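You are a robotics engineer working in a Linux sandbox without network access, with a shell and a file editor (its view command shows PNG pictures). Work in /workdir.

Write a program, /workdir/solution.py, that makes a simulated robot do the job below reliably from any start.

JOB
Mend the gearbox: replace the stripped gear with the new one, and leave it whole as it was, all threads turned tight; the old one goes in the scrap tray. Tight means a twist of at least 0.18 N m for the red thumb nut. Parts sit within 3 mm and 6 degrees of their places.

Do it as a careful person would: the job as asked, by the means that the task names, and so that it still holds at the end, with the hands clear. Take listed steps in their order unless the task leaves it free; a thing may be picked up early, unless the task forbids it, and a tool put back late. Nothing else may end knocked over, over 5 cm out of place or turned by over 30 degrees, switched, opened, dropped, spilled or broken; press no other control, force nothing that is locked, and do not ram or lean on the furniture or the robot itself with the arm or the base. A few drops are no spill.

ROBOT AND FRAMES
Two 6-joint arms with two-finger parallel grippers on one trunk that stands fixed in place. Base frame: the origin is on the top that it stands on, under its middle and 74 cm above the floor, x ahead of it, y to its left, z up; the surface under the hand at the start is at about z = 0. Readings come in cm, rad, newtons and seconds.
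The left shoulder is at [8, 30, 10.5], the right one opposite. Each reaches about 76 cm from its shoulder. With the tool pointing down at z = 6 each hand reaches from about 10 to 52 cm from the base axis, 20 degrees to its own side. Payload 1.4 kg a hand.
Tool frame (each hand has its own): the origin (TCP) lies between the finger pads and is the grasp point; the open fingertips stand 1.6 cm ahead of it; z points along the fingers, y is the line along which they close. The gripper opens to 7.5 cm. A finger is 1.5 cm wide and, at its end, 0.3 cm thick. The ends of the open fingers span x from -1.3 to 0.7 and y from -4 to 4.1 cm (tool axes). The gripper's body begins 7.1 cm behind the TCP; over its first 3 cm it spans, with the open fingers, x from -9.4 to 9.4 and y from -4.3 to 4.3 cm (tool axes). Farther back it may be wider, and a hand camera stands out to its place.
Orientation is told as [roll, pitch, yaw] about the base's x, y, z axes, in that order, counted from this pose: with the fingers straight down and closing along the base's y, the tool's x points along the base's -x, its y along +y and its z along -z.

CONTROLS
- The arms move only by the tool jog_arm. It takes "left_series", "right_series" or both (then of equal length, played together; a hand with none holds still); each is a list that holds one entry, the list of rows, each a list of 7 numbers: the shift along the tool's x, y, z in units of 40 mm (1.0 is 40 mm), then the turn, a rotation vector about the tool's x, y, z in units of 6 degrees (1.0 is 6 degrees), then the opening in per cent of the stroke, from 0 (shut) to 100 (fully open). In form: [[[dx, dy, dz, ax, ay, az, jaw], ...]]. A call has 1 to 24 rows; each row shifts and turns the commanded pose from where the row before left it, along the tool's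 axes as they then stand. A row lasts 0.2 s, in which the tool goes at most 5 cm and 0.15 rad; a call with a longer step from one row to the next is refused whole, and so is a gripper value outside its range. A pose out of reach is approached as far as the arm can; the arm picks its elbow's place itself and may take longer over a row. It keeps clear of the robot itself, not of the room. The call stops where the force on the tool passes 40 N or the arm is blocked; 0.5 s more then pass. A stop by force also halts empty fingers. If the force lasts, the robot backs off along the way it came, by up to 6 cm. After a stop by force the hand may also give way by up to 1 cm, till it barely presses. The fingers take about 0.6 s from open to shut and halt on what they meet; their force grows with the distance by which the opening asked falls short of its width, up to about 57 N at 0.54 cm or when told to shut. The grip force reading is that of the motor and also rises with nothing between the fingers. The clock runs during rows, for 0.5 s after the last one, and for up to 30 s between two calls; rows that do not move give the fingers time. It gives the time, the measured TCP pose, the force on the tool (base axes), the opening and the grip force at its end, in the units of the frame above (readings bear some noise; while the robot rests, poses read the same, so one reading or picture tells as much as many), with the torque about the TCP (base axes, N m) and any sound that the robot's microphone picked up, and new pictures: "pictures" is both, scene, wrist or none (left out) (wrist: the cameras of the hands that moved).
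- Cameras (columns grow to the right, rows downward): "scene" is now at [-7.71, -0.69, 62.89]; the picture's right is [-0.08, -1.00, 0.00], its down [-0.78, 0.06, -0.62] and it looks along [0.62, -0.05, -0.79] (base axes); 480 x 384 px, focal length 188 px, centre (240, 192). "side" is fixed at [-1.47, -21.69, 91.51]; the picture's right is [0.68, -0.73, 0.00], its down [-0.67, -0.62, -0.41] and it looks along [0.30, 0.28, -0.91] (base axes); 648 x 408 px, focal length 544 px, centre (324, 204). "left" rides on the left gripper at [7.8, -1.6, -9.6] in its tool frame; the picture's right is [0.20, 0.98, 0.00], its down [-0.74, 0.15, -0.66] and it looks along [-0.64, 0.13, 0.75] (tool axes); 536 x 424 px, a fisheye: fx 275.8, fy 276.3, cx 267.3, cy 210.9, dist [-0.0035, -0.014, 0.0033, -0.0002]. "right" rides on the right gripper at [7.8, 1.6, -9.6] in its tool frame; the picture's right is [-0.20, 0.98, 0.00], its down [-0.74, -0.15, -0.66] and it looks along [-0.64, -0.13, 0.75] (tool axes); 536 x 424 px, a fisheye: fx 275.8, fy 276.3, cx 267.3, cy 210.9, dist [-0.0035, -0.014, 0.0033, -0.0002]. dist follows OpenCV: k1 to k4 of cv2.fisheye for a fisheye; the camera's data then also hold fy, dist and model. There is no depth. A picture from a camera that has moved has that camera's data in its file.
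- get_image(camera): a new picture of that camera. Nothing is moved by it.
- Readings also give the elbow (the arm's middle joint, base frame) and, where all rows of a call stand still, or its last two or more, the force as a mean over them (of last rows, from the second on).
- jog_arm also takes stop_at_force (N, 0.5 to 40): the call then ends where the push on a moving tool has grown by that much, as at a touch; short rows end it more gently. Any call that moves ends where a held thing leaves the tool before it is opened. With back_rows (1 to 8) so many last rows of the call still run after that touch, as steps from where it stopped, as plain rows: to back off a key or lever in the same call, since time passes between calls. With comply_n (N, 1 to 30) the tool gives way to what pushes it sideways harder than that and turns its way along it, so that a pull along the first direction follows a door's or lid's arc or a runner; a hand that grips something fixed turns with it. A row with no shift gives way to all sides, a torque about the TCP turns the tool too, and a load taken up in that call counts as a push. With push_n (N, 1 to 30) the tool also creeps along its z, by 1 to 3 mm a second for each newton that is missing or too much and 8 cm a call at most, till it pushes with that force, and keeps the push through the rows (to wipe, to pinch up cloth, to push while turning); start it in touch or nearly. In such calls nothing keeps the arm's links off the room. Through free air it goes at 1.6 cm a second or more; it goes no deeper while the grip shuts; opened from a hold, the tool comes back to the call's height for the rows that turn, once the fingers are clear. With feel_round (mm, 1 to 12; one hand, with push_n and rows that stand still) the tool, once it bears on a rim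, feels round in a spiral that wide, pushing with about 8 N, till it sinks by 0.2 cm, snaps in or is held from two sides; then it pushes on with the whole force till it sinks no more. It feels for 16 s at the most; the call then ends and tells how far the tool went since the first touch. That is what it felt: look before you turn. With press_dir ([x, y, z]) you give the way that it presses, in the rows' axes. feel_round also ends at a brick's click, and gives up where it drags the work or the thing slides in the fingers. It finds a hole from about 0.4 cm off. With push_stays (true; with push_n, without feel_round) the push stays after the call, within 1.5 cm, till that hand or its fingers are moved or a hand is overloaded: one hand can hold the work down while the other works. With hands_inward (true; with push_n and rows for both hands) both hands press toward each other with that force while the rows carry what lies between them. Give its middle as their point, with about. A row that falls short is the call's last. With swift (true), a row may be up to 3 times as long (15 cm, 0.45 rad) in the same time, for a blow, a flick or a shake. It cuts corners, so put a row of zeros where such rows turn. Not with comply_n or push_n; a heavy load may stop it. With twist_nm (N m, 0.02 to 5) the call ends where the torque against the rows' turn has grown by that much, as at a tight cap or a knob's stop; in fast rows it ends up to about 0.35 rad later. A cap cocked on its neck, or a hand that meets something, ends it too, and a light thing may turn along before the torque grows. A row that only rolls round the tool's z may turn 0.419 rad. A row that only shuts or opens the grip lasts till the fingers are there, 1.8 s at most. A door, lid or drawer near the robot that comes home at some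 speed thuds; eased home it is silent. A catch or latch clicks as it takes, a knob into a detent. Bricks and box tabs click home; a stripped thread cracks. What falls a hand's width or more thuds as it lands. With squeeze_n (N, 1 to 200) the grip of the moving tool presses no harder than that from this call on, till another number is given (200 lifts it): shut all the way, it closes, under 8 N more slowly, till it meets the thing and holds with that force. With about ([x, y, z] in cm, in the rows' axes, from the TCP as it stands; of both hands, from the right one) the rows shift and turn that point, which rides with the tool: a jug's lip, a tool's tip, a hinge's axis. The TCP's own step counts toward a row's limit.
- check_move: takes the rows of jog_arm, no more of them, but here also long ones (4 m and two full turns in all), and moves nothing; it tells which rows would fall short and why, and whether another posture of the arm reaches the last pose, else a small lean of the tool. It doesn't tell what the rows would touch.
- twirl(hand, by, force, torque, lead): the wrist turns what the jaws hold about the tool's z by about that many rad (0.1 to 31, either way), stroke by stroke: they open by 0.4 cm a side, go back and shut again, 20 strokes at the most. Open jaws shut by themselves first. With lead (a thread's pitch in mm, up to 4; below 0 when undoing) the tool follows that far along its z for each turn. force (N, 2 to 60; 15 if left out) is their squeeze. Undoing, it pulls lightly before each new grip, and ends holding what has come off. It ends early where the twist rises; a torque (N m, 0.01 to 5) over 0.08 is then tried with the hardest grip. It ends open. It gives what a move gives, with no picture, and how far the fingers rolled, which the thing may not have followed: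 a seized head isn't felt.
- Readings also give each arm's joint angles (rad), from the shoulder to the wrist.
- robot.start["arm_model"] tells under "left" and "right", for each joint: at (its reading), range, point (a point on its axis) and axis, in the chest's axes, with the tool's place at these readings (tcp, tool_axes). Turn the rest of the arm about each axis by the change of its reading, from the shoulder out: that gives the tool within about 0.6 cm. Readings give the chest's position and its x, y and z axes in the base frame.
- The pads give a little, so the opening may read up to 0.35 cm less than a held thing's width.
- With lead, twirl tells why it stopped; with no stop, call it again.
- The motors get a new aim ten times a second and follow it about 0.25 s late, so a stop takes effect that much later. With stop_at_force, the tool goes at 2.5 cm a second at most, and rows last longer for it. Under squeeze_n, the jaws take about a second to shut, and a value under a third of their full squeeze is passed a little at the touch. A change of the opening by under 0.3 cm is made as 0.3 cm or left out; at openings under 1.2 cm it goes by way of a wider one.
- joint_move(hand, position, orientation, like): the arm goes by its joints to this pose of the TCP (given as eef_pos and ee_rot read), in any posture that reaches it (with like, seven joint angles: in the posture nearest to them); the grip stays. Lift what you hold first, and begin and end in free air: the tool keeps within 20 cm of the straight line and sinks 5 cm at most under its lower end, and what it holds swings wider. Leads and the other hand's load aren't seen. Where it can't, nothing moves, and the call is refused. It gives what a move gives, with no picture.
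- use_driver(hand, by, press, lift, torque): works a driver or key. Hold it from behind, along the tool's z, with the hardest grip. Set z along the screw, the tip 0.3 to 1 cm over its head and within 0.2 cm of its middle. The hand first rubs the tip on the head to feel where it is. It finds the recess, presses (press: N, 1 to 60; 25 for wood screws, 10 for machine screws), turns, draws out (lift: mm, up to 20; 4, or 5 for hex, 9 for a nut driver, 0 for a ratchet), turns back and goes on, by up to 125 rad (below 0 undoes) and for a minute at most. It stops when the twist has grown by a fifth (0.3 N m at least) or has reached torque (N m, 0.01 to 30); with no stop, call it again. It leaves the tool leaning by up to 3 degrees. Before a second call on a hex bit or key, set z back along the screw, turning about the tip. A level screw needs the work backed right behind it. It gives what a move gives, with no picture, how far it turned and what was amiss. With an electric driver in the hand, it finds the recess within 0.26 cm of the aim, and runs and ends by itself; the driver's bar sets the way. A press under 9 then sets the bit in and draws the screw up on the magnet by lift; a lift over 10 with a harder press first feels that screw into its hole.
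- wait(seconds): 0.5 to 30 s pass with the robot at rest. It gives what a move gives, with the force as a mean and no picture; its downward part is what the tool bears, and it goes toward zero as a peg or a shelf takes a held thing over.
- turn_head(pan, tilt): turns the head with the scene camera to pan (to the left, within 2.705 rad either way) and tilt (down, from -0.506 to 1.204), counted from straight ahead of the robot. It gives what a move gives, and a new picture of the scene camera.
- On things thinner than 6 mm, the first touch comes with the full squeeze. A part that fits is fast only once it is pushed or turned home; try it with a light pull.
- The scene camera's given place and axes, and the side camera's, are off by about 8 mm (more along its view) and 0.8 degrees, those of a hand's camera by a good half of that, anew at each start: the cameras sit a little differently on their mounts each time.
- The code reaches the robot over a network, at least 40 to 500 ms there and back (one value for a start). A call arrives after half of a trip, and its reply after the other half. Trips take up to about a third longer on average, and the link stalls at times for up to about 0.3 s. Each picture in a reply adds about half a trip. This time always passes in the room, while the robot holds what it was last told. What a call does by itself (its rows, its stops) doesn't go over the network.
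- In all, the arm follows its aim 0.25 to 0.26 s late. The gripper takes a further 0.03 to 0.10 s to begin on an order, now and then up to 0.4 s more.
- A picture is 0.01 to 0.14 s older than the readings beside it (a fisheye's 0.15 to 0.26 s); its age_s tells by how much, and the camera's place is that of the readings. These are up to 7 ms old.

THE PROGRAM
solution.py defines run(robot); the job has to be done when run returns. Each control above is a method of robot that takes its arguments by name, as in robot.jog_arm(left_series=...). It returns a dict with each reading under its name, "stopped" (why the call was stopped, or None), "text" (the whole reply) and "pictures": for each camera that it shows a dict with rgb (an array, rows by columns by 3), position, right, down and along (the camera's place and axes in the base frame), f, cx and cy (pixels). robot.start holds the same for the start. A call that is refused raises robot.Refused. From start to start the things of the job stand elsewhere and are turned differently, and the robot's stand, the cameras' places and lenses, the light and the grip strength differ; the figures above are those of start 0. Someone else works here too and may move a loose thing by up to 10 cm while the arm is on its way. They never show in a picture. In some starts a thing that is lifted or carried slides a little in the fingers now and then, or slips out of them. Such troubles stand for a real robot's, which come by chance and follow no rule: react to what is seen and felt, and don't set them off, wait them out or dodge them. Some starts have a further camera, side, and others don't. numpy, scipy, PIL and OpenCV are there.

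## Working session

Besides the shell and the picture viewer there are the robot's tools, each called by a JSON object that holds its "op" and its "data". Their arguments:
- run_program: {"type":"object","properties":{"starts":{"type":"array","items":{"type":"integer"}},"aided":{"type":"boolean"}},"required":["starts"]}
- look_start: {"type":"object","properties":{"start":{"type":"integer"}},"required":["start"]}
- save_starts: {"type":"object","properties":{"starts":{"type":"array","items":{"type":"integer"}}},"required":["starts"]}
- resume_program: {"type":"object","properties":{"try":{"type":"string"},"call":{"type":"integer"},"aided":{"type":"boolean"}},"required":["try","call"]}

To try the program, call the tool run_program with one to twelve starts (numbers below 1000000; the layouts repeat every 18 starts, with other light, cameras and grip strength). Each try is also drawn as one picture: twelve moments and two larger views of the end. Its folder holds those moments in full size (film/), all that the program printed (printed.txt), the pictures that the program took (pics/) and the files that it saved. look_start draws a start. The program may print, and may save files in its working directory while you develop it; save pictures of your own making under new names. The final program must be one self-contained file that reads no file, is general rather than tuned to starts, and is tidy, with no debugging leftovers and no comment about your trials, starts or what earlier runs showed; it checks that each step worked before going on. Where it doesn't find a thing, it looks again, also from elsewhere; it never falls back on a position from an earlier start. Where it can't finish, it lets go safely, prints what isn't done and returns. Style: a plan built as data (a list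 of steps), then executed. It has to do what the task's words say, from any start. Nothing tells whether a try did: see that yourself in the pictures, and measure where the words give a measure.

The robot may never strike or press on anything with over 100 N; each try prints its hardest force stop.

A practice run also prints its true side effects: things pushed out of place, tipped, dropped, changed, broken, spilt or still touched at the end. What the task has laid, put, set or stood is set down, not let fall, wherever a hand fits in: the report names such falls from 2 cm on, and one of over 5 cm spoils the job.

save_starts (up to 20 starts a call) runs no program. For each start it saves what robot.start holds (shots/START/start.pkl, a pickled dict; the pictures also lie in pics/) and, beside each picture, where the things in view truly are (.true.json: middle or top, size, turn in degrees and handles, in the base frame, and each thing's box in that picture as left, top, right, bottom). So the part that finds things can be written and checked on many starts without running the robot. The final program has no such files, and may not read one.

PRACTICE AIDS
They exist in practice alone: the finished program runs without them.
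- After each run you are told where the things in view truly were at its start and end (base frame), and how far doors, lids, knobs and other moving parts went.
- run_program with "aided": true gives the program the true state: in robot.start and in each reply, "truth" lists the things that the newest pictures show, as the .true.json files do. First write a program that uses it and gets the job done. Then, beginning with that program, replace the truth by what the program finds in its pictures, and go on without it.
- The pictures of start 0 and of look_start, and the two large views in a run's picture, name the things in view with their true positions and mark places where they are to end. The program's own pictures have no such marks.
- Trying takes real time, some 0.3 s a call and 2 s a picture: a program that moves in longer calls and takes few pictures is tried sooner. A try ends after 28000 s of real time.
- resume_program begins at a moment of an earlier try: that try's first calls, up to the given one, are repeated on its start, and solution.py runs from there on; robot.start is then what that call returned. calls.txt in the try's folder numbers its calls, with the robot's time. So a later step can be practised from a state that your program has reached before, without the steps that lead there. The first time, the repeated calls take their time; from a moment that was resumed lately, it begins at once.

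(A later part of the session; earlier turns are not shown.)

```bash
cd /workdir && cat src/g_steps.py src/z_main.py
```

```text
# --------------------------------------------------------- getting ready

def survey(job):
    """Find the gearbox, the tray, the new gear and the free room with the head's camera."""
    for picture in job.scene_pictures():
        table = table_chroma(picture, WORK_CENTRE, (20, 25))
        seen = []
        for thing, least in ((job.case, 0.45), (job.tray, 0.4), (job.new, 0.2)):
            thing.pose = None
            for score, place in thing.sightings(picture, table, 0.2, WORK_CENTRE, WORK_HALF):
                if score > least and not any(other.hides(place[None, :3, 3], picture)[0] for other in seen):
                    thing.pose, thing.known = place, True
                    seen.append(thing)
                    note("survey", thing.name, score, err(thing, place))  #D
                    break
        if job.case in seen:
            job.room = Room(picture, table, seen)
        if len(seen) == 3:
            return
    if job.case not in seen:
        raise Trouble("the gearbox is not in sight")


def draw_back(job):
    job.make_way()


def calibrate(job, hand):
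    """From several views of the gearbox, find how the hand's camera and joints are off, and tie it to the chart."""
    job.hover(hand, job.case.pose)
    if not job.spot(job.case, hand.look(), 0.15):
        job.seek(job.case)
        job.hover(hand, job.case.pose)
    distance, bearing, _ = hand.chain.polar(job.case.pose)
    pictures, views = [], []
    for roll, nearer, height in ((1.0, 0, 11), (0.4, 2, 13), (-0.2, 5, 12), (-0.9, 1, 11.5), (1.5, 3, 12), (0, 9, 13)):
        position = hand.chain.position(np.clip(distance - nearer, 17, 39 + 3 * abs(roll)), bearing, height)
        goal = pointing_down(*position, bearing - roll * hand.chain.mirror)
        if len(views) < 4 and hand.allows(goal):
            hand.travel(goal)
            picture = hand.look()
            if job.spot(job.case, picture, 0.15):
                pictures.append(picture)
                views.append((hand.joints(), inverse(picture.pose) @ job.case.pose))
    if len(views) < 3:
        raise Trouble("too few good views of the gearbox")
    if hand.fit_mount(pictures) < 0.5:
        raise Trouble("the fingers do not show clearly")
    if hand.fit_offset(views, upright(*job.case.pose[:2, 3], 0, yaw_of(job.case.pose))) > 5:
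        raise Trouble("the views of the gearbox do not agree")
    seen = hand.pose_at(views[-1][0]) @ hand.mount @ views[-1][1]
    if apart(seen, job.room.landmark) < 4.5:
        hand.chain.relocate([*(job.room.landmark - seen)[:2, 3], 0])
    job.case.pose = hand.pose_at(views[-1][0]) @ hand.mount @ views[-1][1]


# -------------------------------------------------- picking and setting down

def opening(part):
    return part.width + 1.5


def crosswise(poses):
    """A cost for tool poses in the gearbox's frame that look along it and see little of its ends."""
    return np.array([0.6 * some[0, 0] ** 2 for some in poses])


def grasps(part):
    return [pointing_down(0, 0, part.kind.grip_z, turn) for turn in (ALL_ROUND if part.round else (0, np.pi))]


def rim_grasps(part):
    """Tool poses that take a tumbled part by its rim, with costs: best lean far towards its top and see its face."""
    middle, axis = apply(part.pose, [0, 0, part.kind.rim_z]), part.pose[:3, 2]
    middle[2] = max(middle[2], part.lowest(part.pose) + 0.85)
    bearings = ALL_ROUND[::2] if axis[2] < -0.95 else [yaw_of(part.pose)]
    ways = [(bearing, lean, turn) for bearing in bearings for lean in (LEAN, LEAN / 2, 0) for turn in (0, np.pi)]
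    tools = [upright(*middle, bearing) @ tipped(lean) @ pointing_down(0, 0, 1, turn) for bearing, lean, turn in ways]
    views = np.array([unit(apply(tool, [7.8, 0, -9.6]) + [0, 0, 4] - middle) @ axis for tool in tools])
    return inverse(part.pose) @ tools, 20 * (LEAN - np.array(ways)[:, 1]) + 10 * (np.abs(views) < 0.5)


def follow_up(job, hand, thing):
    """Look once more from close by. Returns the picture."""
    before, picture = thing.pose, hand.look()
    if not job.spot(thing, picture) or not alike(before, thing.pose, 1):
        raise Trouble(f"the {thing.name} is not where it was")
    return picture


def close_on(hand, part):
    width = hand.grip(0, 200)
    if abs(width - part.width) > max(0.35, 0.14 * part.width):
        raise Trouble(f"the fingers closed to {width:.1f} cm on the {part.name}")
    return width


def take_up(hand, part, place):
    """Note that the hand holds a part that was at this place."""
    held = inverse(hand.tool()) @ place
    if part.round:
        held = held @ upright(0, 0, 0, -np.arctan2(held[1, 0], held[1, 1]))
    part.pose, part.held, part.fitted, hand.load = place, squared(held), False, part


def pick(job, part, hand):
    anchor, options, costs, part.width = part, grasps(part), 0.0, part.kind.width
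    if part.fitted:
        anchor, options = job.case, part.seat @ options
        costs = crosswise(options)
    elif part.tumbled:
        options, costs = rim_grasps(part)
        part.width = 2 * max(part.kind.profile)[0] - 0.1
    elif not part.round:
        costs = np.minimum([hand.strain(job.case.pose @ part.seat @ grasp) for grasp in options], 10)
    job.make_way(hand)
    hand.grip(opening(part))
    option, back = job.approach(hand, anchor, options, costs), pose((0, 0, -1.8))
    hand.move(anchor.pose @ option @ back, 1.2)
    follow_up(job, hand, anchor)
    goal = anchor.pose @ option
    hand.settle(goal @ back, 0.25, 3)
    hand.move(goal, 0.5)
    if hand.tool()[2, 3] > goal[2, 3] + 0.7:
        hand.move(goal @ back, 0.5)
        raise Trouble(f"the fingers do not get down beside the {part.name}")
    hand.settle(goal, 0.07, 4)
    part.width = close_on(hand, part)
    take_up(hand, part, job.where(part))
    hand.move(raised(goal, 3.2), 0.4)
    job.watch(hand, hand.look())
    lifted = hand.tool() @ part.held
    if tilt_of(lifted) > 0.12 and not part.tumbled:
        hand.travel(upright(*lifted[:2, 3], TRAVEL_HEIGHT - 1.5, yaw_of(lifted)) @ inverse(part.held))


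def picker(job, part, hand):
    """This hand, unless the other one gets at a part much better."""
    if part.fitted:
        return hand
    place = upright(*part.pose[:3, 3]) if part.tumbled else part.pose
    return min(job.hands.values(), key=lambda some: min(some.strain(place @ grasp) for grasp in grasps(part))
               + 8 * (some is not hand))


def hold(job, part, hand):
    """See to it that the hand holds the part the right way up.

    The other hand passes on what this one cannot reach, and a tumbled part is turned back a bit at a time.
    """
    for _ in range(12):
        holder = job.holder(part)
        if holder is hand and not part.tumbled:
            return
        if holder:
            park(job, holder, [holder] if part.tumbled else {hand, holder})
        elif part.fitted and part.kind is NUT:
            unscrew(job, part, hand)
        else:
            if not part.fitted and not part.known:
                job.seek(part)
            try:
                pick(job, part, picker(job, part, hand))
            finally:
                part.known = False
    raise Trouble(f"the {part.name} does not get the right way up")


def let_go(hand):
    part = hand.load
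    hand.relax()
    hand.grip(opening(part))
    part.known = not part.tumbled
    part.pose = levelled(hand.tool() @ part.held)
    part.held = hand.load = None
    hand.lift(2.5, 0.7)


def set_down(job, hand, place):
    """Lower the load to a place on a level surface and let go."""
    part = hand.load
    hand.travel(raised(place, 2) @ inverse(part.held))
    job.watch(hand, hand.look())
    hand.press(raised(place, -0.4) @ inverse(part.held), 0.4)
    height = (hand.tool() @ part.held)[2, 3] - place[2, 3]
    note("set down", part.name, height, hand.reading("force"))  #D
    if height > 0.9:
        raise Trouble(f"something is in the way of the {part.name}")
    let_go(hand)


def free_places(job, part, hands):
    """Places where a part can lie clear of everything else, best first."""
    points = job.room.chart.points[::2, ::2][job.room.flat[::2, ::2] > min(part.kind.half)]
    for hand in hands:
        distance = length(points[:, :2] - hand.chain.foot)
        points = points[(distance > 17) & (distance < 42) & (points[:, 0] > 11)]
    turns = [0] if part.round else ALL_ROUND[:12]
    places = np.array([upright(*point, turn) for point in points for turn in turns]).reshape(-1, 4, 4)
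    half = part.kind.half
    outline = [(x, y, 0) for x in np.linspace(-half[0], half[0], 15) for y in (-half[1], 0, half[1])]
    others = job.lying(part)
    cramped = job.room.crowding(places, outline, job.room.flat, others, 2.0)
    costs = 3 * cramped + 0.3 * job.room.crowding(places, outline, job.room.open, others, 5.0)
    costs += 0.1 * job.room.crowding(places, outline, job.room.flat, others, 4.0)
    costs += 0.03 * length(places[:, :2, 3] - (job.case.pose @ part.seat)[:2, 3])
    costs += sum(0.05 * np.maximum(0, length(places[:, :2, 3] - hand.chain.foot) - 34) for hand in hands)
    if part.round and job.cover.fitted:
        costs += 0.3 * np.maximum(0, 18 - np.abs(places[:, 1, 3] - job.case.pose[1, 3]))
    note("places", part.name, len(places), np.sort(costs)[:1])  #D
    return [places[index] for index in np.argsort(costs) if cramped[index] < 2]


def righted(part):
    """The pose in which to leave a held part on the table's middle: as near upright as the tool can lean."""
    if not part.tumbled:
        return pose()
    least = np.arccos(np.clip(-part.held[2, 2], -1, 1)) - LEAN
    tilt = max(least, min(part.kind.rests, key=lambda rest: abs(rest - least)))
    turn = min((tipped(tilt), tipped(-tilt)), key=lambda some: (some @ inverse(part.held))[2, 2])
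    return raised(turn, -part.lowest(turn))


def park(job, hand, hands):
    """Set the hand's load down on a free place that all of these hands reach."""
    part, tried = hand.load, []
    for place in free_places(job, part, hands):
        if len(tried) < 12 and all(apart(place, other) > 3 for other in tried):
            tried.append(place)
            turns = ALL_ROUND[::2] if part.round else (0, np.pi)
            options = np.array([place @ upright(0, 0, 0, turn) @ righted(part) for turn in turns])
            # The tool can lean both ways only if it closes in line with the arm.
            costs = -8 * part.tumbled * (options[:, :2, 1] @ unit(place[:2, 3] - hand.chain.foot)) ** 2
            try:
                set_down(job, hand, options[job.choose(hand, options @ inverse(part.held), costs)])
            except Trouble:
                job.recover()
                if hand.load is None:
                    raise
            else:
                return
    raise Trouble(f"there is no room for the {part.name}")


# ------------------------------------------------------------------ threads

PITCH = 0.1
TIGHT = 0.32  # N m, with a margin for what the reading is off by
SPRING = 0.55  # N m that each further rad takes once a nut bears on the cover


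def over_stud(job, hand, nut):
    """Bring the tool over a nut's stud. Returns the yaws between which it can roll there."""
    options = [nut.seat @ grasp for grasp in grasps(nut)]
    option = job.approach(hand, job.case, options, crosswise(options))
    return hand.sweep(upright_tool(job.case.pose @ option))


def upright_tool(goal):
    return pointing_down(*goal[:3, 3], yaw_of(goal))


def at_stud(job, nut, height, yaw):
    """The tool's pose for a nut whose lower face is at this height on its stud."""
    return pointing_down(*apply(job.case.pose, [*nut.seat[:2, 3], height + NUT.grip_z]), yaw)


def nut_height(job, nut, picture):
    """How high a nut sits on its stud, or None if it is not there."""
    guess = job.case.pose @ raised(nut.seat, 0.2)
    fits = filter(None, [job.fit(nut, picture, guess, reaches, 0.03) for reaches in (NARROW, WIDE)])
    places = [inverse(job.case.pose) @ fit.pose for fit in sorted(fits, key=lambda fit: -fit.count)]
    return places[0][2, 3] if places and apart(places[0], nut.seat) < 0.4 else None


def straddle(job, hand, nut, end):
    """Put the open fingers round a nut on its stud, at one end of their roll."""
    job.make_way(hand)
    hand.grip(opening(nut))
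    sweep = over_stud(job, hand, nut)
    hand.travel(at_stud(job, nut, COVER_TOP + 2, np.mean(sweep)))
    height = nut_height(job, nut, follow_up(job, hand, job.case))
    if height is None:
        nut.pose = job.where(nut)
        job.seek(nut)
        nut.fitted = apart(nut.pose, job.where(nut)) < 1.5
        raise Trouble(f"the {nut.name} does not show on its stud")
    hand.move(at_stud(job, nut, height + 2, sweep[end]), 1)
    hand.settle(at_stud(job, nut, height + 2, sweep[end]), 0.25, 3)
    hand.move(at_stud(job, nut, height, sweep[end]), 0.6)
    return sweep, height


def comes_away(hand):
    """Pull lightly. If what the hand holds stays, so does the hand."""
    start, before = hand.pose_at(hand.goal), hand.tool()[2, 3]
    hand.press(raised(upright_tool(start), before + 1.0 - start[2, 3]), 0.4)
    note("pull", hand.tool()[2, 3] - before, hand.reading("force"))  #D
    if hand.tool()[2, 3] - before > 0.55:
        return True
    hand.press(start, 0.6)
    return False


def unscrew(job, nut, hand):
    """Undo a nut stroke by stroke; the hand ends holding it."""
    (low, high), height = straddle(job, hand, nut, 0)
    note("unscrew", nut.name, np.degrees(high - low), height)  #D
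    while height < STUD_TOP + 0.4:
        hand.settle(at_stud(job, nut, min(height, STUD_TOP), low), 0.12, 1)
        close_on(hand, nut)
        hand.roll(low - high)
        height += PITCH * (high - low) / (2 * np.pi)
        if height > STUD_TOP - 0.45 and comes_away(hand):
            note("off at", height)  #D
            take_up(hand, nut, hand.tool() @ inverse(grasps(nut)[0]))
            return
        hand.grip(NUT.width + 1.2)
        hand.roll(high - low)
    raise Trouble(f"the {nut.name} does not come off")


def start_thread(job, nut, hand):
    """Set a nut on its stud and turn it until the thread has taken."""
    hold(job, nut, hand)
    low, high = over_stud(job, hand, nut)
    turn = high - yaw_of(job.case.pose @ nut.seat @ inverse(nut.held))
    top = line_up(job, hand, raised(nut.seat, STUD_TOP - COVER_TOP) @ upright(0, 0, 0, turn), 0.35)
    hand.press(raised(top, -0.9), 0.25)
    note("on stud", hand.tool()[:3, 3] - top[:3, 3], hand.reading("force"))  #D
    hand.roll(high - low)
    if comes_away(hand):
        raise Trouble(f"the {nut.name} has not taken the thread")
    let_go(hand)
    nut.fitted = True


def turn_by_feel(hand, span):
    """Do up the gripped nut by at most span, in shorter steps the harder it goes. Returns the twist reached."""
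    step, twist = 0.12, 0.0
    while span > 0.05 and twist <= TIGHT:
        hand.roll(min(step, span))
        twist = hand.twist(TIGHT - 0.08)
        note("turn", step, twist, hand.reading("force"), (hand.aim - hand.joints())[5] * 1e3)  #D
        span -= step
        step = np.clip((TIGHT + 0.1 - twist) / SPRING, 0.1, 0.7)
    return twist


def do_up(job, nut, hand):
    """Turn a nut stroke by stroke until it is tight. Returns the twist reached."""
    (low, high), height = straddle(job, hand, nut, 1)
    note("do up", nut.name, np.degrees(high - low), height)  #D
    while height > COVER_TOP - 0.4:
        start = at_stud(job, nut, max(height, COVER_TOP), high)
        hand.move(start, 1)
        hand.settle(start, 0.12, 1)
        close_on(hand, nut)
        twist = turn_by_feel(hand, high - low)
        note("stroke", height, twist > TIGHT, tr("case"))  #D
        hand.grip(NUT.width + 1.2)
        if twist > TIGHT:
            hand.lift(2)
            return twist
        height -= PITCH * (high - low) / (2 * np.pi)
    raise Trouble(f"the {nut.name} does not get tight")


# ------------------------------------------------------------ fitting parts

def line_up(job, hand, seat, height):
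    """Hold the load just over a pose in the gearbox's frame. Returns the tool's pose with the load there."""
    part = hand.load
    for attempt in range(4):
        goal = job.case.pose @ seat @ inverse(part.held)
        hand.travel(raised(goal, height))
        hand.settle(raised(goal, height), 0.05)
        job.watch(hand, follow_up(job, hand, job.case))
        miss = apart(hand.tool() @ part.held, job.case.pose @ raised(seat, height))
        note("line up", miss, err(part, hand.tool() @ part.held), err(job.case, job.case.pose))  #D
        if miss < 0.08 + 0.03 * attempt:
            break
    return job.case.pose @ seat @ inverse(part.held)


def spiral(count):
    """Shifts that spread evenly outward from none."""
    return [upright(0, 0, 0, 2.4 * k)[:3, 0] * 0.075 * np.sqrt(k) for k in range(count)]


def find_way_in(job, hand, seat, clearance):
    """Touch down lightly, further and further round the aim, until the load sinks in.

    Returns the tool's pose for the load on its seat.
    """
    for index, shift in enumerate(spiral(22)):
        if index % 6 == 0:
            home = line_up(job, hand, seat, clearance + 0.3)
        beside = pose(shift) @ home
        hand.move(raised(beside, clearance + 0.3), 0.3)
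        hand.settle(raised(beside, clearance + 0.3), 0.05, 4)
        hand.press(raised(beside, clearance - 0.7), 0.2)
        note("peck", index, hand.tool()[:3, 3] - raised(home, clearance)[:3, 3], shift[:2], hand.reading("force"))  #D
        if hand.tool()[2, 3] < home[2, 3] + clearance - 0.35:
            return pose((*(hand.tool() - home)[:2, 3], 0)) @ home
        hand.move(raised(beside, clearance + 0.9), 0.4)
    raise Trouble(f"the {hand.load.name} does not find its way in")


def press_home(job, hand, seat, clearance, wiggle):
    """Push the load down onto its seat, turning it to and fro where it sticks, and let go."""
    part, home = hand.load, find_way_in(job, hand, seat, clearance)
    hand.press(raised(home, -0.8), 0.25)
    for turn in (0, wiggle, -2 * wiggle, wiggle):
        if turn:
            hand.roll(turn, 0.04)
        note("press", hand.tool()[2, 3] - home[2, 3], hand.reading("force"))  #D
        if hand.tool()[2, 3] - home[2, 3] < 0.25:
            let_go(hand)
            return
    hand.move(raised(home, clearance + 0.9), 0.4)
    raise Trouble(f"the {part.name} does not go down onto its seat")


def check_seated(job, hand, part):
    picture = follow_up(job, hand, job.case)
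    part.pose = job.case.pose @ part.seat
    if not job.spot(part, picture):
        raise Trouble(f"the {part.name} does not show on its seat")
    off = inverse(job.case.pose @ part.seat) @ part.pose
    note("seated", part.name, v6(off))  #D
    if length(off[:2, 3]) > 0.3 or off[2, 3] > 0.35:
        raise Trouble(f"the {part.name} is not on its seat")
    part.fitted = True


# ----------------------------------------------------------------- the steps

def set_aside(job, part):
    hand = job.holder(part) or job.nearest_hand(job.where(part))
    hold(job, part, hand)
    park(job, hand, [hand])


def tell_ends_apart(job):
    """The gearbox is alike from both ends, but for its gears: see on which side the stripped one is."""
    hand = job.nearest_hand(job.case.pose, job.tray.pose)
    options = [pointing_down(0, 0, 9, turn) for turn in ALL_ROUND]
    job.approach(hand, job.case, options, 3 * crosswise(options))
    picture = follow_up(job, hand, job.case)
    flips = [upright(0, 0, 0, turn) for turn in (0, np.pi)]
    fits = [job.fit(job.old, picture, job.case.pose @ flip @ job.old.seat, NARROW, 0.03) for flip in flips]
    counts = [fit.count if fit else 0 for fit in fits]
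    if max(counts) == 0:
        raise Trouble("the stripped gear does not show")
    flip = flips[int(np.argmax(counts))]
    job.case.pose = job.case.pose @ flip
    for part in (job.cover, *job.nuts):
        part.seat = flip @ part.seat


def scrap(job, part):
    if job.tray.pose is None:
        job.seek(job.tray)
    hand = job.nearest_hand(job.tray.pose)
    hold(job, part, hand)
    floor = upright(0, 0, 0.4)
    option = job.approach(hand, job.tray, [floor @ upright(0, 0, 0, turn) @ inverse(part.held) for turn in ALL_ROUND])
    set_down(job, hand, job.tray.pose @ option @ part.held)
    hand.lift(4)
    picture = hand.look()
    if not job.spot(job.tray, picture) or not job.tray.covers(part.pose):
        raise Trouble(f"the {part.name} is not in the tray")


def meshing_turn(job, hand, picture):
    """How to turn the held gear in the gearbox's frame so that its teeth fall between the large gear's."""
    large = tooth_phase(picture, job.case.pose @ upright(GEARS[2][0], 0, WELL_FLOOR), 26, 2.65, 0.4, -BLUE)
    own = tooth_phase(picture, hand.tool() @ hand.load.held, 22, 2.0, GEAR_DISC, RED)
    note("teeth", np.degrees([large, own]))  #D
    return np.pi / 22 - 26 / 22 * large - own


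def fit_gear(job, gear):
    if gear.pose is None:
        job.seek(gear)
    hand = job.nearest_hand(job.case.pose, gear.pose)
    hold(job, gear, hand)
    options = [gear.seat @ upright(0, 0, 0, turn) @ inverse(gear.held) for turn in ALL_ROUND]
    seat = job.approach(hand, job.case, options, crosswise(options)) @ gear.held
    picture = follow_up(job, hand, job.case)
    job.watch(hand, picture)
    turn = wrap(meshing_turn(job, hand, picture) - yaw_of(seat), 2 * np.pi / 22)
    press_home(job, hand, gear.seat @ upright(0, 0, 0, yaw_of(seat) + turn), GEAR_HEIGHT, 0.12)
    check_seated(job, hand, gear)


def fit_cover(job, cover):
    hand = job.nearest_hand(job.case.pose, cover.pose)
    hold(job, cover, hand)
    options = [cover.seat @ upright(0, 0, 0, turn) @ inverse(cover.held) for turn in (0, np.pi)]
    seat = job.approach(hand, job.case, options, np.array([0, 15])) @ cover.held
    job.watch(hand, hand.look())
    press_home(job, hand, seat, STUD_TOP - CASE_TOP, 0.02)
    cover.seat = seat
    check_seated(job, hand, cover)


def screw_on(job, nut):
    hand = job.nearest_hand(job.case.pose @ nut.seat)
    if not nut.fitted:
        start_thread(job, nut, hand)
    twist = do_up(job, nut, hand)
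    height = nut_height(job, nut, follow_up(job, hand, job.case))
    note("tight at", height)  #D
    if height is None:
        raise Trouble(f"the {nut.name} does not show on its stud")
    if height > COVER_TOP + 0.3:
        unscrew(job, nut, hand)
        raise Trouble(f"the {nut.name} got tight before it was down on the cover")
    print(f"The {nut.name} is tight at {twist:.2f} N m.")


# ------------------------------------------------------------------ the plan

Step = namedtuple("Step", "words action names", defaults=[()])
PLAN = [
    Step("look over the table", survey),
    Step("draw the hands back", draw_back),
    Step("calibrate the left hand", calibrate, ["left"]),
    Step("calibrate the right hand", calibrate, ["right"]),
    Step("undo the right nut", set_aside, ["right nut"]),
    Step("undo the left nut", set_aside, ["left nut"]),
    Step("lift the cover off", set_aside, ["cover"]),
    Step("find the stripped gear", tell_ends_apart),
    Step("put the stripped gear in the scrap tray", scrap, ["stripped gear"]),
    Step("fit the new gear", fit_gear, ["new gear"]),
    Step("fit the cover", fit_cover, ["cover"]),
    Step("screw the right nut on tight", screw_on, ["right nut"]),
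    Step("screw the left nut on tight", screw_on, ["left nut"]),
    Step("take the hands clear", draw_back),
]
TRIES = 8


def empty_hands(job):
    """Set down what the hands hold."""
    for hand in job.hands.values():
        if hand.load:
            park(job, hand, [hand])


def carry_out(job, step):
    """Try a step until it works, now and then with a fresh grip. Returns whether it did."""
    job.shunned = []
    for attempt in range(1, TRIES + 1):
        try:
            note("==", step.words)  #D
            stash(job, step)  #D
            job.recover()
            if attempt % 3 == 0:
                empty_hands(job)
            step.action(job, *map(job.named, step.names))
            return True
        except Trouble as trouble:
            print(f"Attempt {attempt} to {step.words} failed: {trouble}.")
            note("TROUBLE", trouble)  #D
            job.shunned.append(job.chosen)
    return False


def give_up(job):
    """Set down what the hands hold and take them clear."""
    for action in (Job.recover, empty_hands, Job.make_way):
        with suppress(Trouble):
            action(job)


def run(robot):
    job = Job(robot)
    for index, step in enumerate(PLAN):
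        if not carry_out(job, step):
            give_up(job)
            print(f"Not done: {'; '.join(step.words for step in PLAN[index:])}.")
            return
    print("The gearbox is mended.")
```

```bash
cd /workdir && cat src/a_geo.py src/b_cam.py
```

```text
"""Replace the stripped gear of the gearbox with the new one.

Lengths are in cm and angles in rad. Poses are 4 x 4 matrices.
"""
import re
from collections import namedtuple
from contextlib import suppress
from dataclasses import dataclass, replace

import cv2
import numpy as np
from scipy import ndimage
from scipy.optimize import least_squares
from scipy.spatial.transform import Rotation
import pickle  #D


class Trouble(Exception):
    """A step did not do what it should."""


# ---------------------------------------------------------------- geometry

FINGERS_DOWN = np.diag([-1.0, 1.0, -1.0, 1.0])


def pose(position=(0, 0, 0), turn=(0, 0, 0)):
    """The pose at a position, turned by a rotation vector."""
    matrix = np.eye(4)
    matrix[:3, :3] = Rotation.from_rotvec(turn).as_matrix()
    matrix[:3, 3] = position
    return matrix


def from_axes(axes, position):
    matrix = pose(position)
    matrix[:3, :3] = Rotation.from_matrix(np.transpose(axes)).as_matrix()
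    return matrix


def from_vector(vector):
    return pose(vector[:3], vector[3:])


def to_vector(matrix):
    return np.r_[matrix[:3, 3], Rotation.from_matrix(matrix[:3, :3]).as_rotvec()]


def inverse(matrix):
    result = np.eye(4)
    result[:3, :3] = matrix[:3, :3].T
    result[:3, 3] = -matrix[:3, :3].T @ matrix[:3, 3]
    return result


def apply(matrix, points):
    return np.asarray(points) @ matrix[:3, :3].T + matrix[:3, 3]


def upright(x, y, z, yaw=0.0):
    return pose((x, y, z), (0, 0, yaw))


def pointing_down(x, y, z, yaw):
    return upright(x, y, z, yaw) @ FINGERS_DOWN


def raised(matrix, height):
    return pose((0, 0, height)) @ matrix


def yaw_of(matrix):
    """The turn about the vertical of an upright thing or of a tool that points down."""
    return np.arctan2(-matrix[0, 1], matrix[1, 1])


def tilt_of(matrix):
    return np.arccos(np.clip(matrix[2, 2], -1, 1))


def tipped(angle):
    return pose(turn=(0, angle, 0))


def levelled(matrix):
    """The nearest pose that is upright or upside down."""
    return upright(*matrix[:3, 3], yaw_of(matrix)) @ tipped(np.pi if matrix[2, 2] < 0 else 0)


def apart(first, second):
    """How far two poses are from each other, seen from above."""
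    return length(first[:2, 3] - second[:2, 3])


def alike(first, second, tolerance):
    """Whether two poses lean the same way and are within a tolerance, seen from above."""
    return apart(first, second) < tolerance and length(first[:3, 2] - second[:3, 2]) < 0.2


def wrap(angle, period=2 * np.pi):
    return (angle + period / 2) % period - period / 2


def length(vector):
    return np.linalg.norm(vector, axis=-1)


def unit(vector):
    return vector / np.maximum(length(vector), 1e-9)[..., None]


class Chain:
    """Forward and inverse kinematics of one arm."""

    JOINTS = [0, 1, 3, 4, 5, 6]

    def __init__(self, start, side):
        model = start["arm_model"][side]
        chest = np.array(start["chest position"])
        self.at = np.array(model["at"])[self.JOINTS]
        self.limits = np.array(model["range"])[self.JOINTS]
        self.points = np.array(model["point"])[self.JOINTS] + chest
        self.axes = unit(np.array(model["axis"])[self.JOINTS])
        self.home = from_axes(model["tool_axes"], np.array(model["tcp"]) + chest)
        self.mirror = np.sign(self.axes[0, 2])
        self.cross = np.array([np.cross(np.eye(3), axis) for axis in self.axes])
        self.shift = np.zeros(3)

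    def relocate(self, shift):
        """Reckon from now on as if the whole arm stood that much further."""
        self.shift += shift
        self.points += shift
        self.home[:3, 3] += shift

    @property
    def foot(self):
        return self.points[0, :2]

    def jacobian(self, joints):
        """The tool's pose, and how it shifts and turns with each joint."""
        matrix = np.eye(4)
        points, axes = np.zeros((2, 6, 3))
        for i, angle in enumerate(joints - self.at):
            points[i] = matrix[:3, :3] @ self.points[i] + matrix[:3, 3]
            axes[i] = matrix[:3, :3] @ self.axes[i]
            step, cross = np.eye(4), self.cross[i]
            step[:3, :3] += np.sin(angle) * cross + (1 - np.cos(angle)) * cross @ cross
            step[:3, 3] = self.points[i] - step[:3, :3] @ self.points[i]
            matrix = matrix @ step
        matrix = matrix @ self.home
        return matrix, np.vstack([np.cross(axes, matrix[:3, 3] - points).T, axes.T])

    def forward(self, joints):
        return self.jacobian(joints)[0]

    def polar(self, matrix):
        """Distance, bearing and height of a pose from the arm's foot."""
        x, y = matrix[:2, 3] - self.foot
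        return np.array([np.hypot(x, y), np.arctan2(y, x), matrix[2, 3]])

    def position(self, distance, bearing, height):
        return np.r_[self.foot + distance * np.array([np.cos(bearing), np.sin(bearing)]), height]

    def backward(self, goal):
        """The joint angles that give the goal pose with the elbow up, or None."""
        bearing = self.polar(goal)[1]
        joints = np.array([self.mirror * bearing, 0.3, 1.7, 1.2, np.pi / 2, self.mirror * wrap(bearing - yaw_of(goal))])
        weight = np.array([1, 1, 1, 20, 20, 20.0])
        for _ in range(30):
            matrix, jacobian = self.jacobian(joints)
            turn = Rotation.from_matrix(goal[:3, :3] @ matrix[:3, :3].T).as_rotvec()
            error = weight * np.r_[goal[:3, 3] - matrix[:3, 3], turn]
            if np.abs(error).max() < 1e-5:
                return joints
            jacobian *= weight[:, None]
            step = np.linalg.solve(jacobian.T @ jacobian + 1e-3 * np.eye(6), jacobian.T @ error)
            joints += step * min(1, 0.5 / np.abs(step).max())
        return None

    def margin(self, joints):
        """How far the joints stay from their limits; below zero if out of reach."""
        if joints is None:
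            return -1.0
        return min((joints - self.limits[:, 0]).min(), (self.limits[:, 1] - joints).min())


# ------------------------------------------------------------------ cameras

class Picture:
    """One picture with the model of its lens."""

    def __init__(self, data):
        self.rgb = data["rgb"]
        self.focal = np.array([data["f"], data.get("fy", data["f"])])
        self.centre = np.array([data["cx"], data["cy"]])
        self.fisheye = data["dist"] if data.get("model") == "fisheye" else None
        self.pose = from_axes([data["right"], data["down"], data["along"]], data["position"])
        self.smooth = cv2.GaussianBlur(self.rgb.astype(np.float32), (0, 0), 0.6)
        self.free = np.zeros(self.rgb.shape[:2], np.uint8)
        self.free[2:-2, 2:-2] = 1

    def stretch(self, angle):
        return np.polyval([*self.fisheye[::-1], 1], angle ** 2)

    def project(self, points):
        """Pixels of points given in the camera's frame."""
        points = np.asarray(points, float)
        if self.fisheye is None:
            return points[..., :2] / np.maximum(points[..., 2:], 1e-3) * self.focal + self.centre
        angle = np.arctan2(length(points[..., :2]), points[..., 2])
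        return unit(points[..., :2]) * (angle * self.stretch(angle))[..., None] * self.focal + self.centre

    def pixels(self, points):
        """Pixels of points given in the base frame."""
        return self.project(apply(inverse(self.pose), points))

    def colours(self, pixels):
        x, y = np.float32(pixels[..., 0]), np.float32(pixels[..., 1])
        return cv2.remap(self.smooth, x, y, cv2.INTER_CUBIC, borderMode=cv2.BORDER_REPLICATE)

    def shows(self, pixels):
        x, y = np.float32(pixels[..., 0]), np.float32(pixels[..., 1])
        return cv2.remap(self.free, x, y, cv2.INTER_NEAREST, borderValue=0) > 0


# ------------------------------------------------------------- edge fitting
# An edge model is an array with one row for each point of an edge: the point,
# the edge's direction, the side that is brighter, and the mix of red, green
# and blue in which it is brighter.

RED, GREEN, BLUE = np.eye(3)
NOT_RED = GREEN - 0.4 * RED
WARM = RED - 0.6 * BLUE


def straight_edge(start, end, bright_side, mix, count, span=(0.02, 0.98)):
    start, end = np.array(start, float), np.array(end, float)
    points = start + np.linspace(*span, count)[:, None] * (end - start)
    return np.c_[points, np.tile(np.r_[unit(end - start), bright_side, mix], (count, 1))]


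def round_edge(centre, radius, sign, mix, count):
    """A level circle that is brighter outside (sign 1) or inside (sign -1)."""
    angle = np.arange(count) * 2 * np.pi / count
    out = np.c_[np.cos(angle), np.sin(angle), 0 * angle]
    return np.c_[centre + radius * out, np.cross([0, 0, 1], out), sign * out, np.tile(mix, (count, 1))]


def cylinder_outline(eye, radius, bottom, top, sign, mix, count):
    """The outline of a cylinder round the z axis."""
    edges = []
    for z, facing in ((bottom, eye[2] < bottom), (top, eye[2] > top)):
        circle = round_edge([0, 0, z], radius, sign, mix, count)
        edges.append(circle[(circle[:, :2] @ eye[:2] > radius ** 2) != facing])
    if length(eye[:2]) > 2 * radius:
        for way in (1, -1):
            angle = np.arctan2(eye[1], eye[0]) + way * np.arccos(radius / length(eye[:2]))
            out = np.array([np.cos(angle), np.sin(angle), 0])
            edges.append(straight_edge(radius * out + [0, 0, bottom], radius * out + [0, 0, top],
                                       sign * out, mix, 5, (0.15, 0.85)))
    return np.vstack(edges)


def box_outline(eye, low, high, mix, spacing=0.15):
    """The outline of a box that is darker than what lies behind it."""
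    corners = np.array([low, high], float)
    edges = []
    for a, b, along in ((0, 1, 2), (1, 2, 0), (2, 0, 1)):
        for i, j in np.ndindex(2, 2):
            outward = np.zeros(3)
            outward[[a, b]] = 2 * i - 1, 2 * j - 1
            ends = corners.copy()
            ends[:, a], ends[:, b] = corners[i, a], corners[j, b]
            facing = (eye - ends[0]) * outward > 0
            if facing[a] != facing[b]:
                outward[a if facing[a] else b] = 0
                size = corners[1, along] - corners[0, along]
                span = (0.15 / size, 1 - 0.15 / size)
                side = outward - np.dot(outward, unit(eye - ends[0])) * unit(eye - ends[0])
                edges.append(straight_edge(*ends, side, mix, int(size / spacing), span))
    return np.vstack(edges)


def rectangle_edge(half_x, half_y, z, sign, mix, spacing=0.35):
    """A level rectangle that is brighter outside (sign 1) or inside (sign -1)."""
    edges = []
    for s in (1, -1):
        edges.append(straight_edge([-half_x, s * half_y, z], [half_x, s * half_y, z],
                                   [0, s * sign, 0], mix, int(2 * half_x / spacing)))
        edges.append(straight_edge([s * half_x, -half_y, z], [s * half_x, half_y, z],
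                                   [s * sign, 0, 0], mix, int(2 * half_y / spacing)))
    return np.vstack(edges)


def find_edges(picture, seen_as, edges, reach):
    """Seek each edge point across its edge: pixels, normals, weights, and which are in view."""
    def project(points):
        return picture.project(apply(seen_as, points))

    pixels = project(edges[:, :3])
    along = unit(project(edges[:, :3] + 0.01 * edges[:, 3:6]) - pixels)
    across = along[:, ::-1] * [-1, 1]
    bright = project(edges[:, :3] + 0.01 * edges[:, 6:9]) - pixels
    across *= np.where((across * bright).sum(1) < 0, -1, 1)[:, None]
    steps = np.arange(-reach - 1, reach + 1.01, 0.5)
    line = pixels[:, None] + steps[None, :, None] * across[:, None]
    colours = np.mean([picture.colours(line + k * along[:, None]) for k in (-1, 0, 1)], 0)
    profile = (colours * edges[:, None, 9:12]).sum(2)
    slope = profile[:, 2:] - profile[:, :-2]
    before, middle, after = slope[:, :-2], slope[:, 1:-1], slope[:, 2:]
    steps, shown = steps[2:-2], picture.shows(line)[:, 2:-2]
    peak = (middle >= before) & (middle > after) & shown
    score = np.where(peak, np.sqrt(np.maximum(middle, 0)) * np.exp(-0.5 * (steps / reach) ** 2), 0)
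    best = np.arange(len(edges)), score.argmax(1)
    a, b, c = before[best], middle[best], after[best]
    shift = steps[best[1]] + 0.25 * (a - c) / np.minimum(a - 2 * b + c, -1e-6)
    in_view = shown[:, len(steps) // 2]
    found = (score[best] > 0) & (b > 4) & in_view
    return pixels + shift[:, None] * across, across, np.where(found, np.minimum(b / 15, 1), 0), in_view


class Fit:
    """The pose of an edge model fitted to a picture.

    The model is a function from the camera's place, in the thing's frame, to the edges
    that show from there. Spread says how far the thing may be from the guess, along and
    about its own axes. Count is the number of edge points that were met, and share their
    part of those in view, lengthwise or crosswise, whichever is less.
    """

    def __init__(self, picture, guess, model, spread, reaches):
        start = inverse(picture.pose) @ guess
        change, prior = np.zeros(6), np.asarray(spread, float) ** -2
        self.pose, self.count, self.share = guess, 0, 0.0
        for reach in reaches:
            seen_as = start @ from_vector(change)
            edges = model(inverse(seen_as)[:3, 3])
            if len(edges) == 0:
                return
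            pixels, across, weight, in_view = find_edges(picture, seen_as, edges, reach)

            def misses(vector):
                points = apply(start @ from_vector(vector), edges[:, :3])
                return ((picture.project(points) - pixels) * across).sum(1)

            change, miss = robust_steps(misses, change, weight, max(0.6, reach / 2.5), prior)
        self.pose = guess @ from_vector(change)
        miss = np.where(weight > 0, np.abs(miss), np.inf)
        lengthwise = np.abs(edges[:, 3]) > 0.7
        groups = [in_view & lengthwise, in_view & ~lengthwise]
        self.count = int((miss < 1).sum())
        self.share = min([(miss[group] < 1).mean() for group in groups if group.sum() > 8], default=0.0)
        self.dbg = edges, pixels, weight, miss, in_view  #D

    @property
    def score(self):
        return self.count * self.share ** 2


def robust_steps(misses, vector, weight, scale, prior):
    """A few Gauss-Newton steps that discount misses beyond the scale."""
    for _ in range(4):
        miss = misses(vector)
        jacobian = np.transpose([(misses(vector + step) - miss) / 1e-4 for step in 1e-4 * np.eye(6)])
        trust = weight / (1 + (miss / scale) ** 2) ** 2 / scale ** 2
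        normal = jacobian.T @ (jacobian * trust[:, None]) + np.diag(prior)
        vector = vector - np.linalg.solve(normal, jacobian.T @ (trust * miss) + prior * vector)
    return vector, misses(vector)


def behind_box(points, eye, low, high):
    rays = np.where(np.abs(eye - points) < 1e-9, 1e-9, eye - points)
    a, b = (np.array(low) - points) / rays, (np.array(high) - points) / rays
    return np.maximum(np.minimum(a, b).max(1), 0) < np.minimum(np.maximum(a, b).min(1), 1)


def behind_cylinder(points, eye, centre, radius, bottom, top):
    rays = eye - points
    ends = np.clip((np.array([[bottom], [top]]) - points[:, 2]) / rays[:, 2], 0, 1)
    first, last = ends.min(0), ends.max(0)
    nearest = ((np.array(centre) - points[:, :2]) * rays[:, :2]).sum(1) / np.maximum(length(rays[:, :2]) ** 2, 1e-9)
    nearest = np.clip(nearest, first, last)[:, None]
    return (last > first) & (length(points[:, :2] + nearest * rays[:, :2] - centre) < radius)
```

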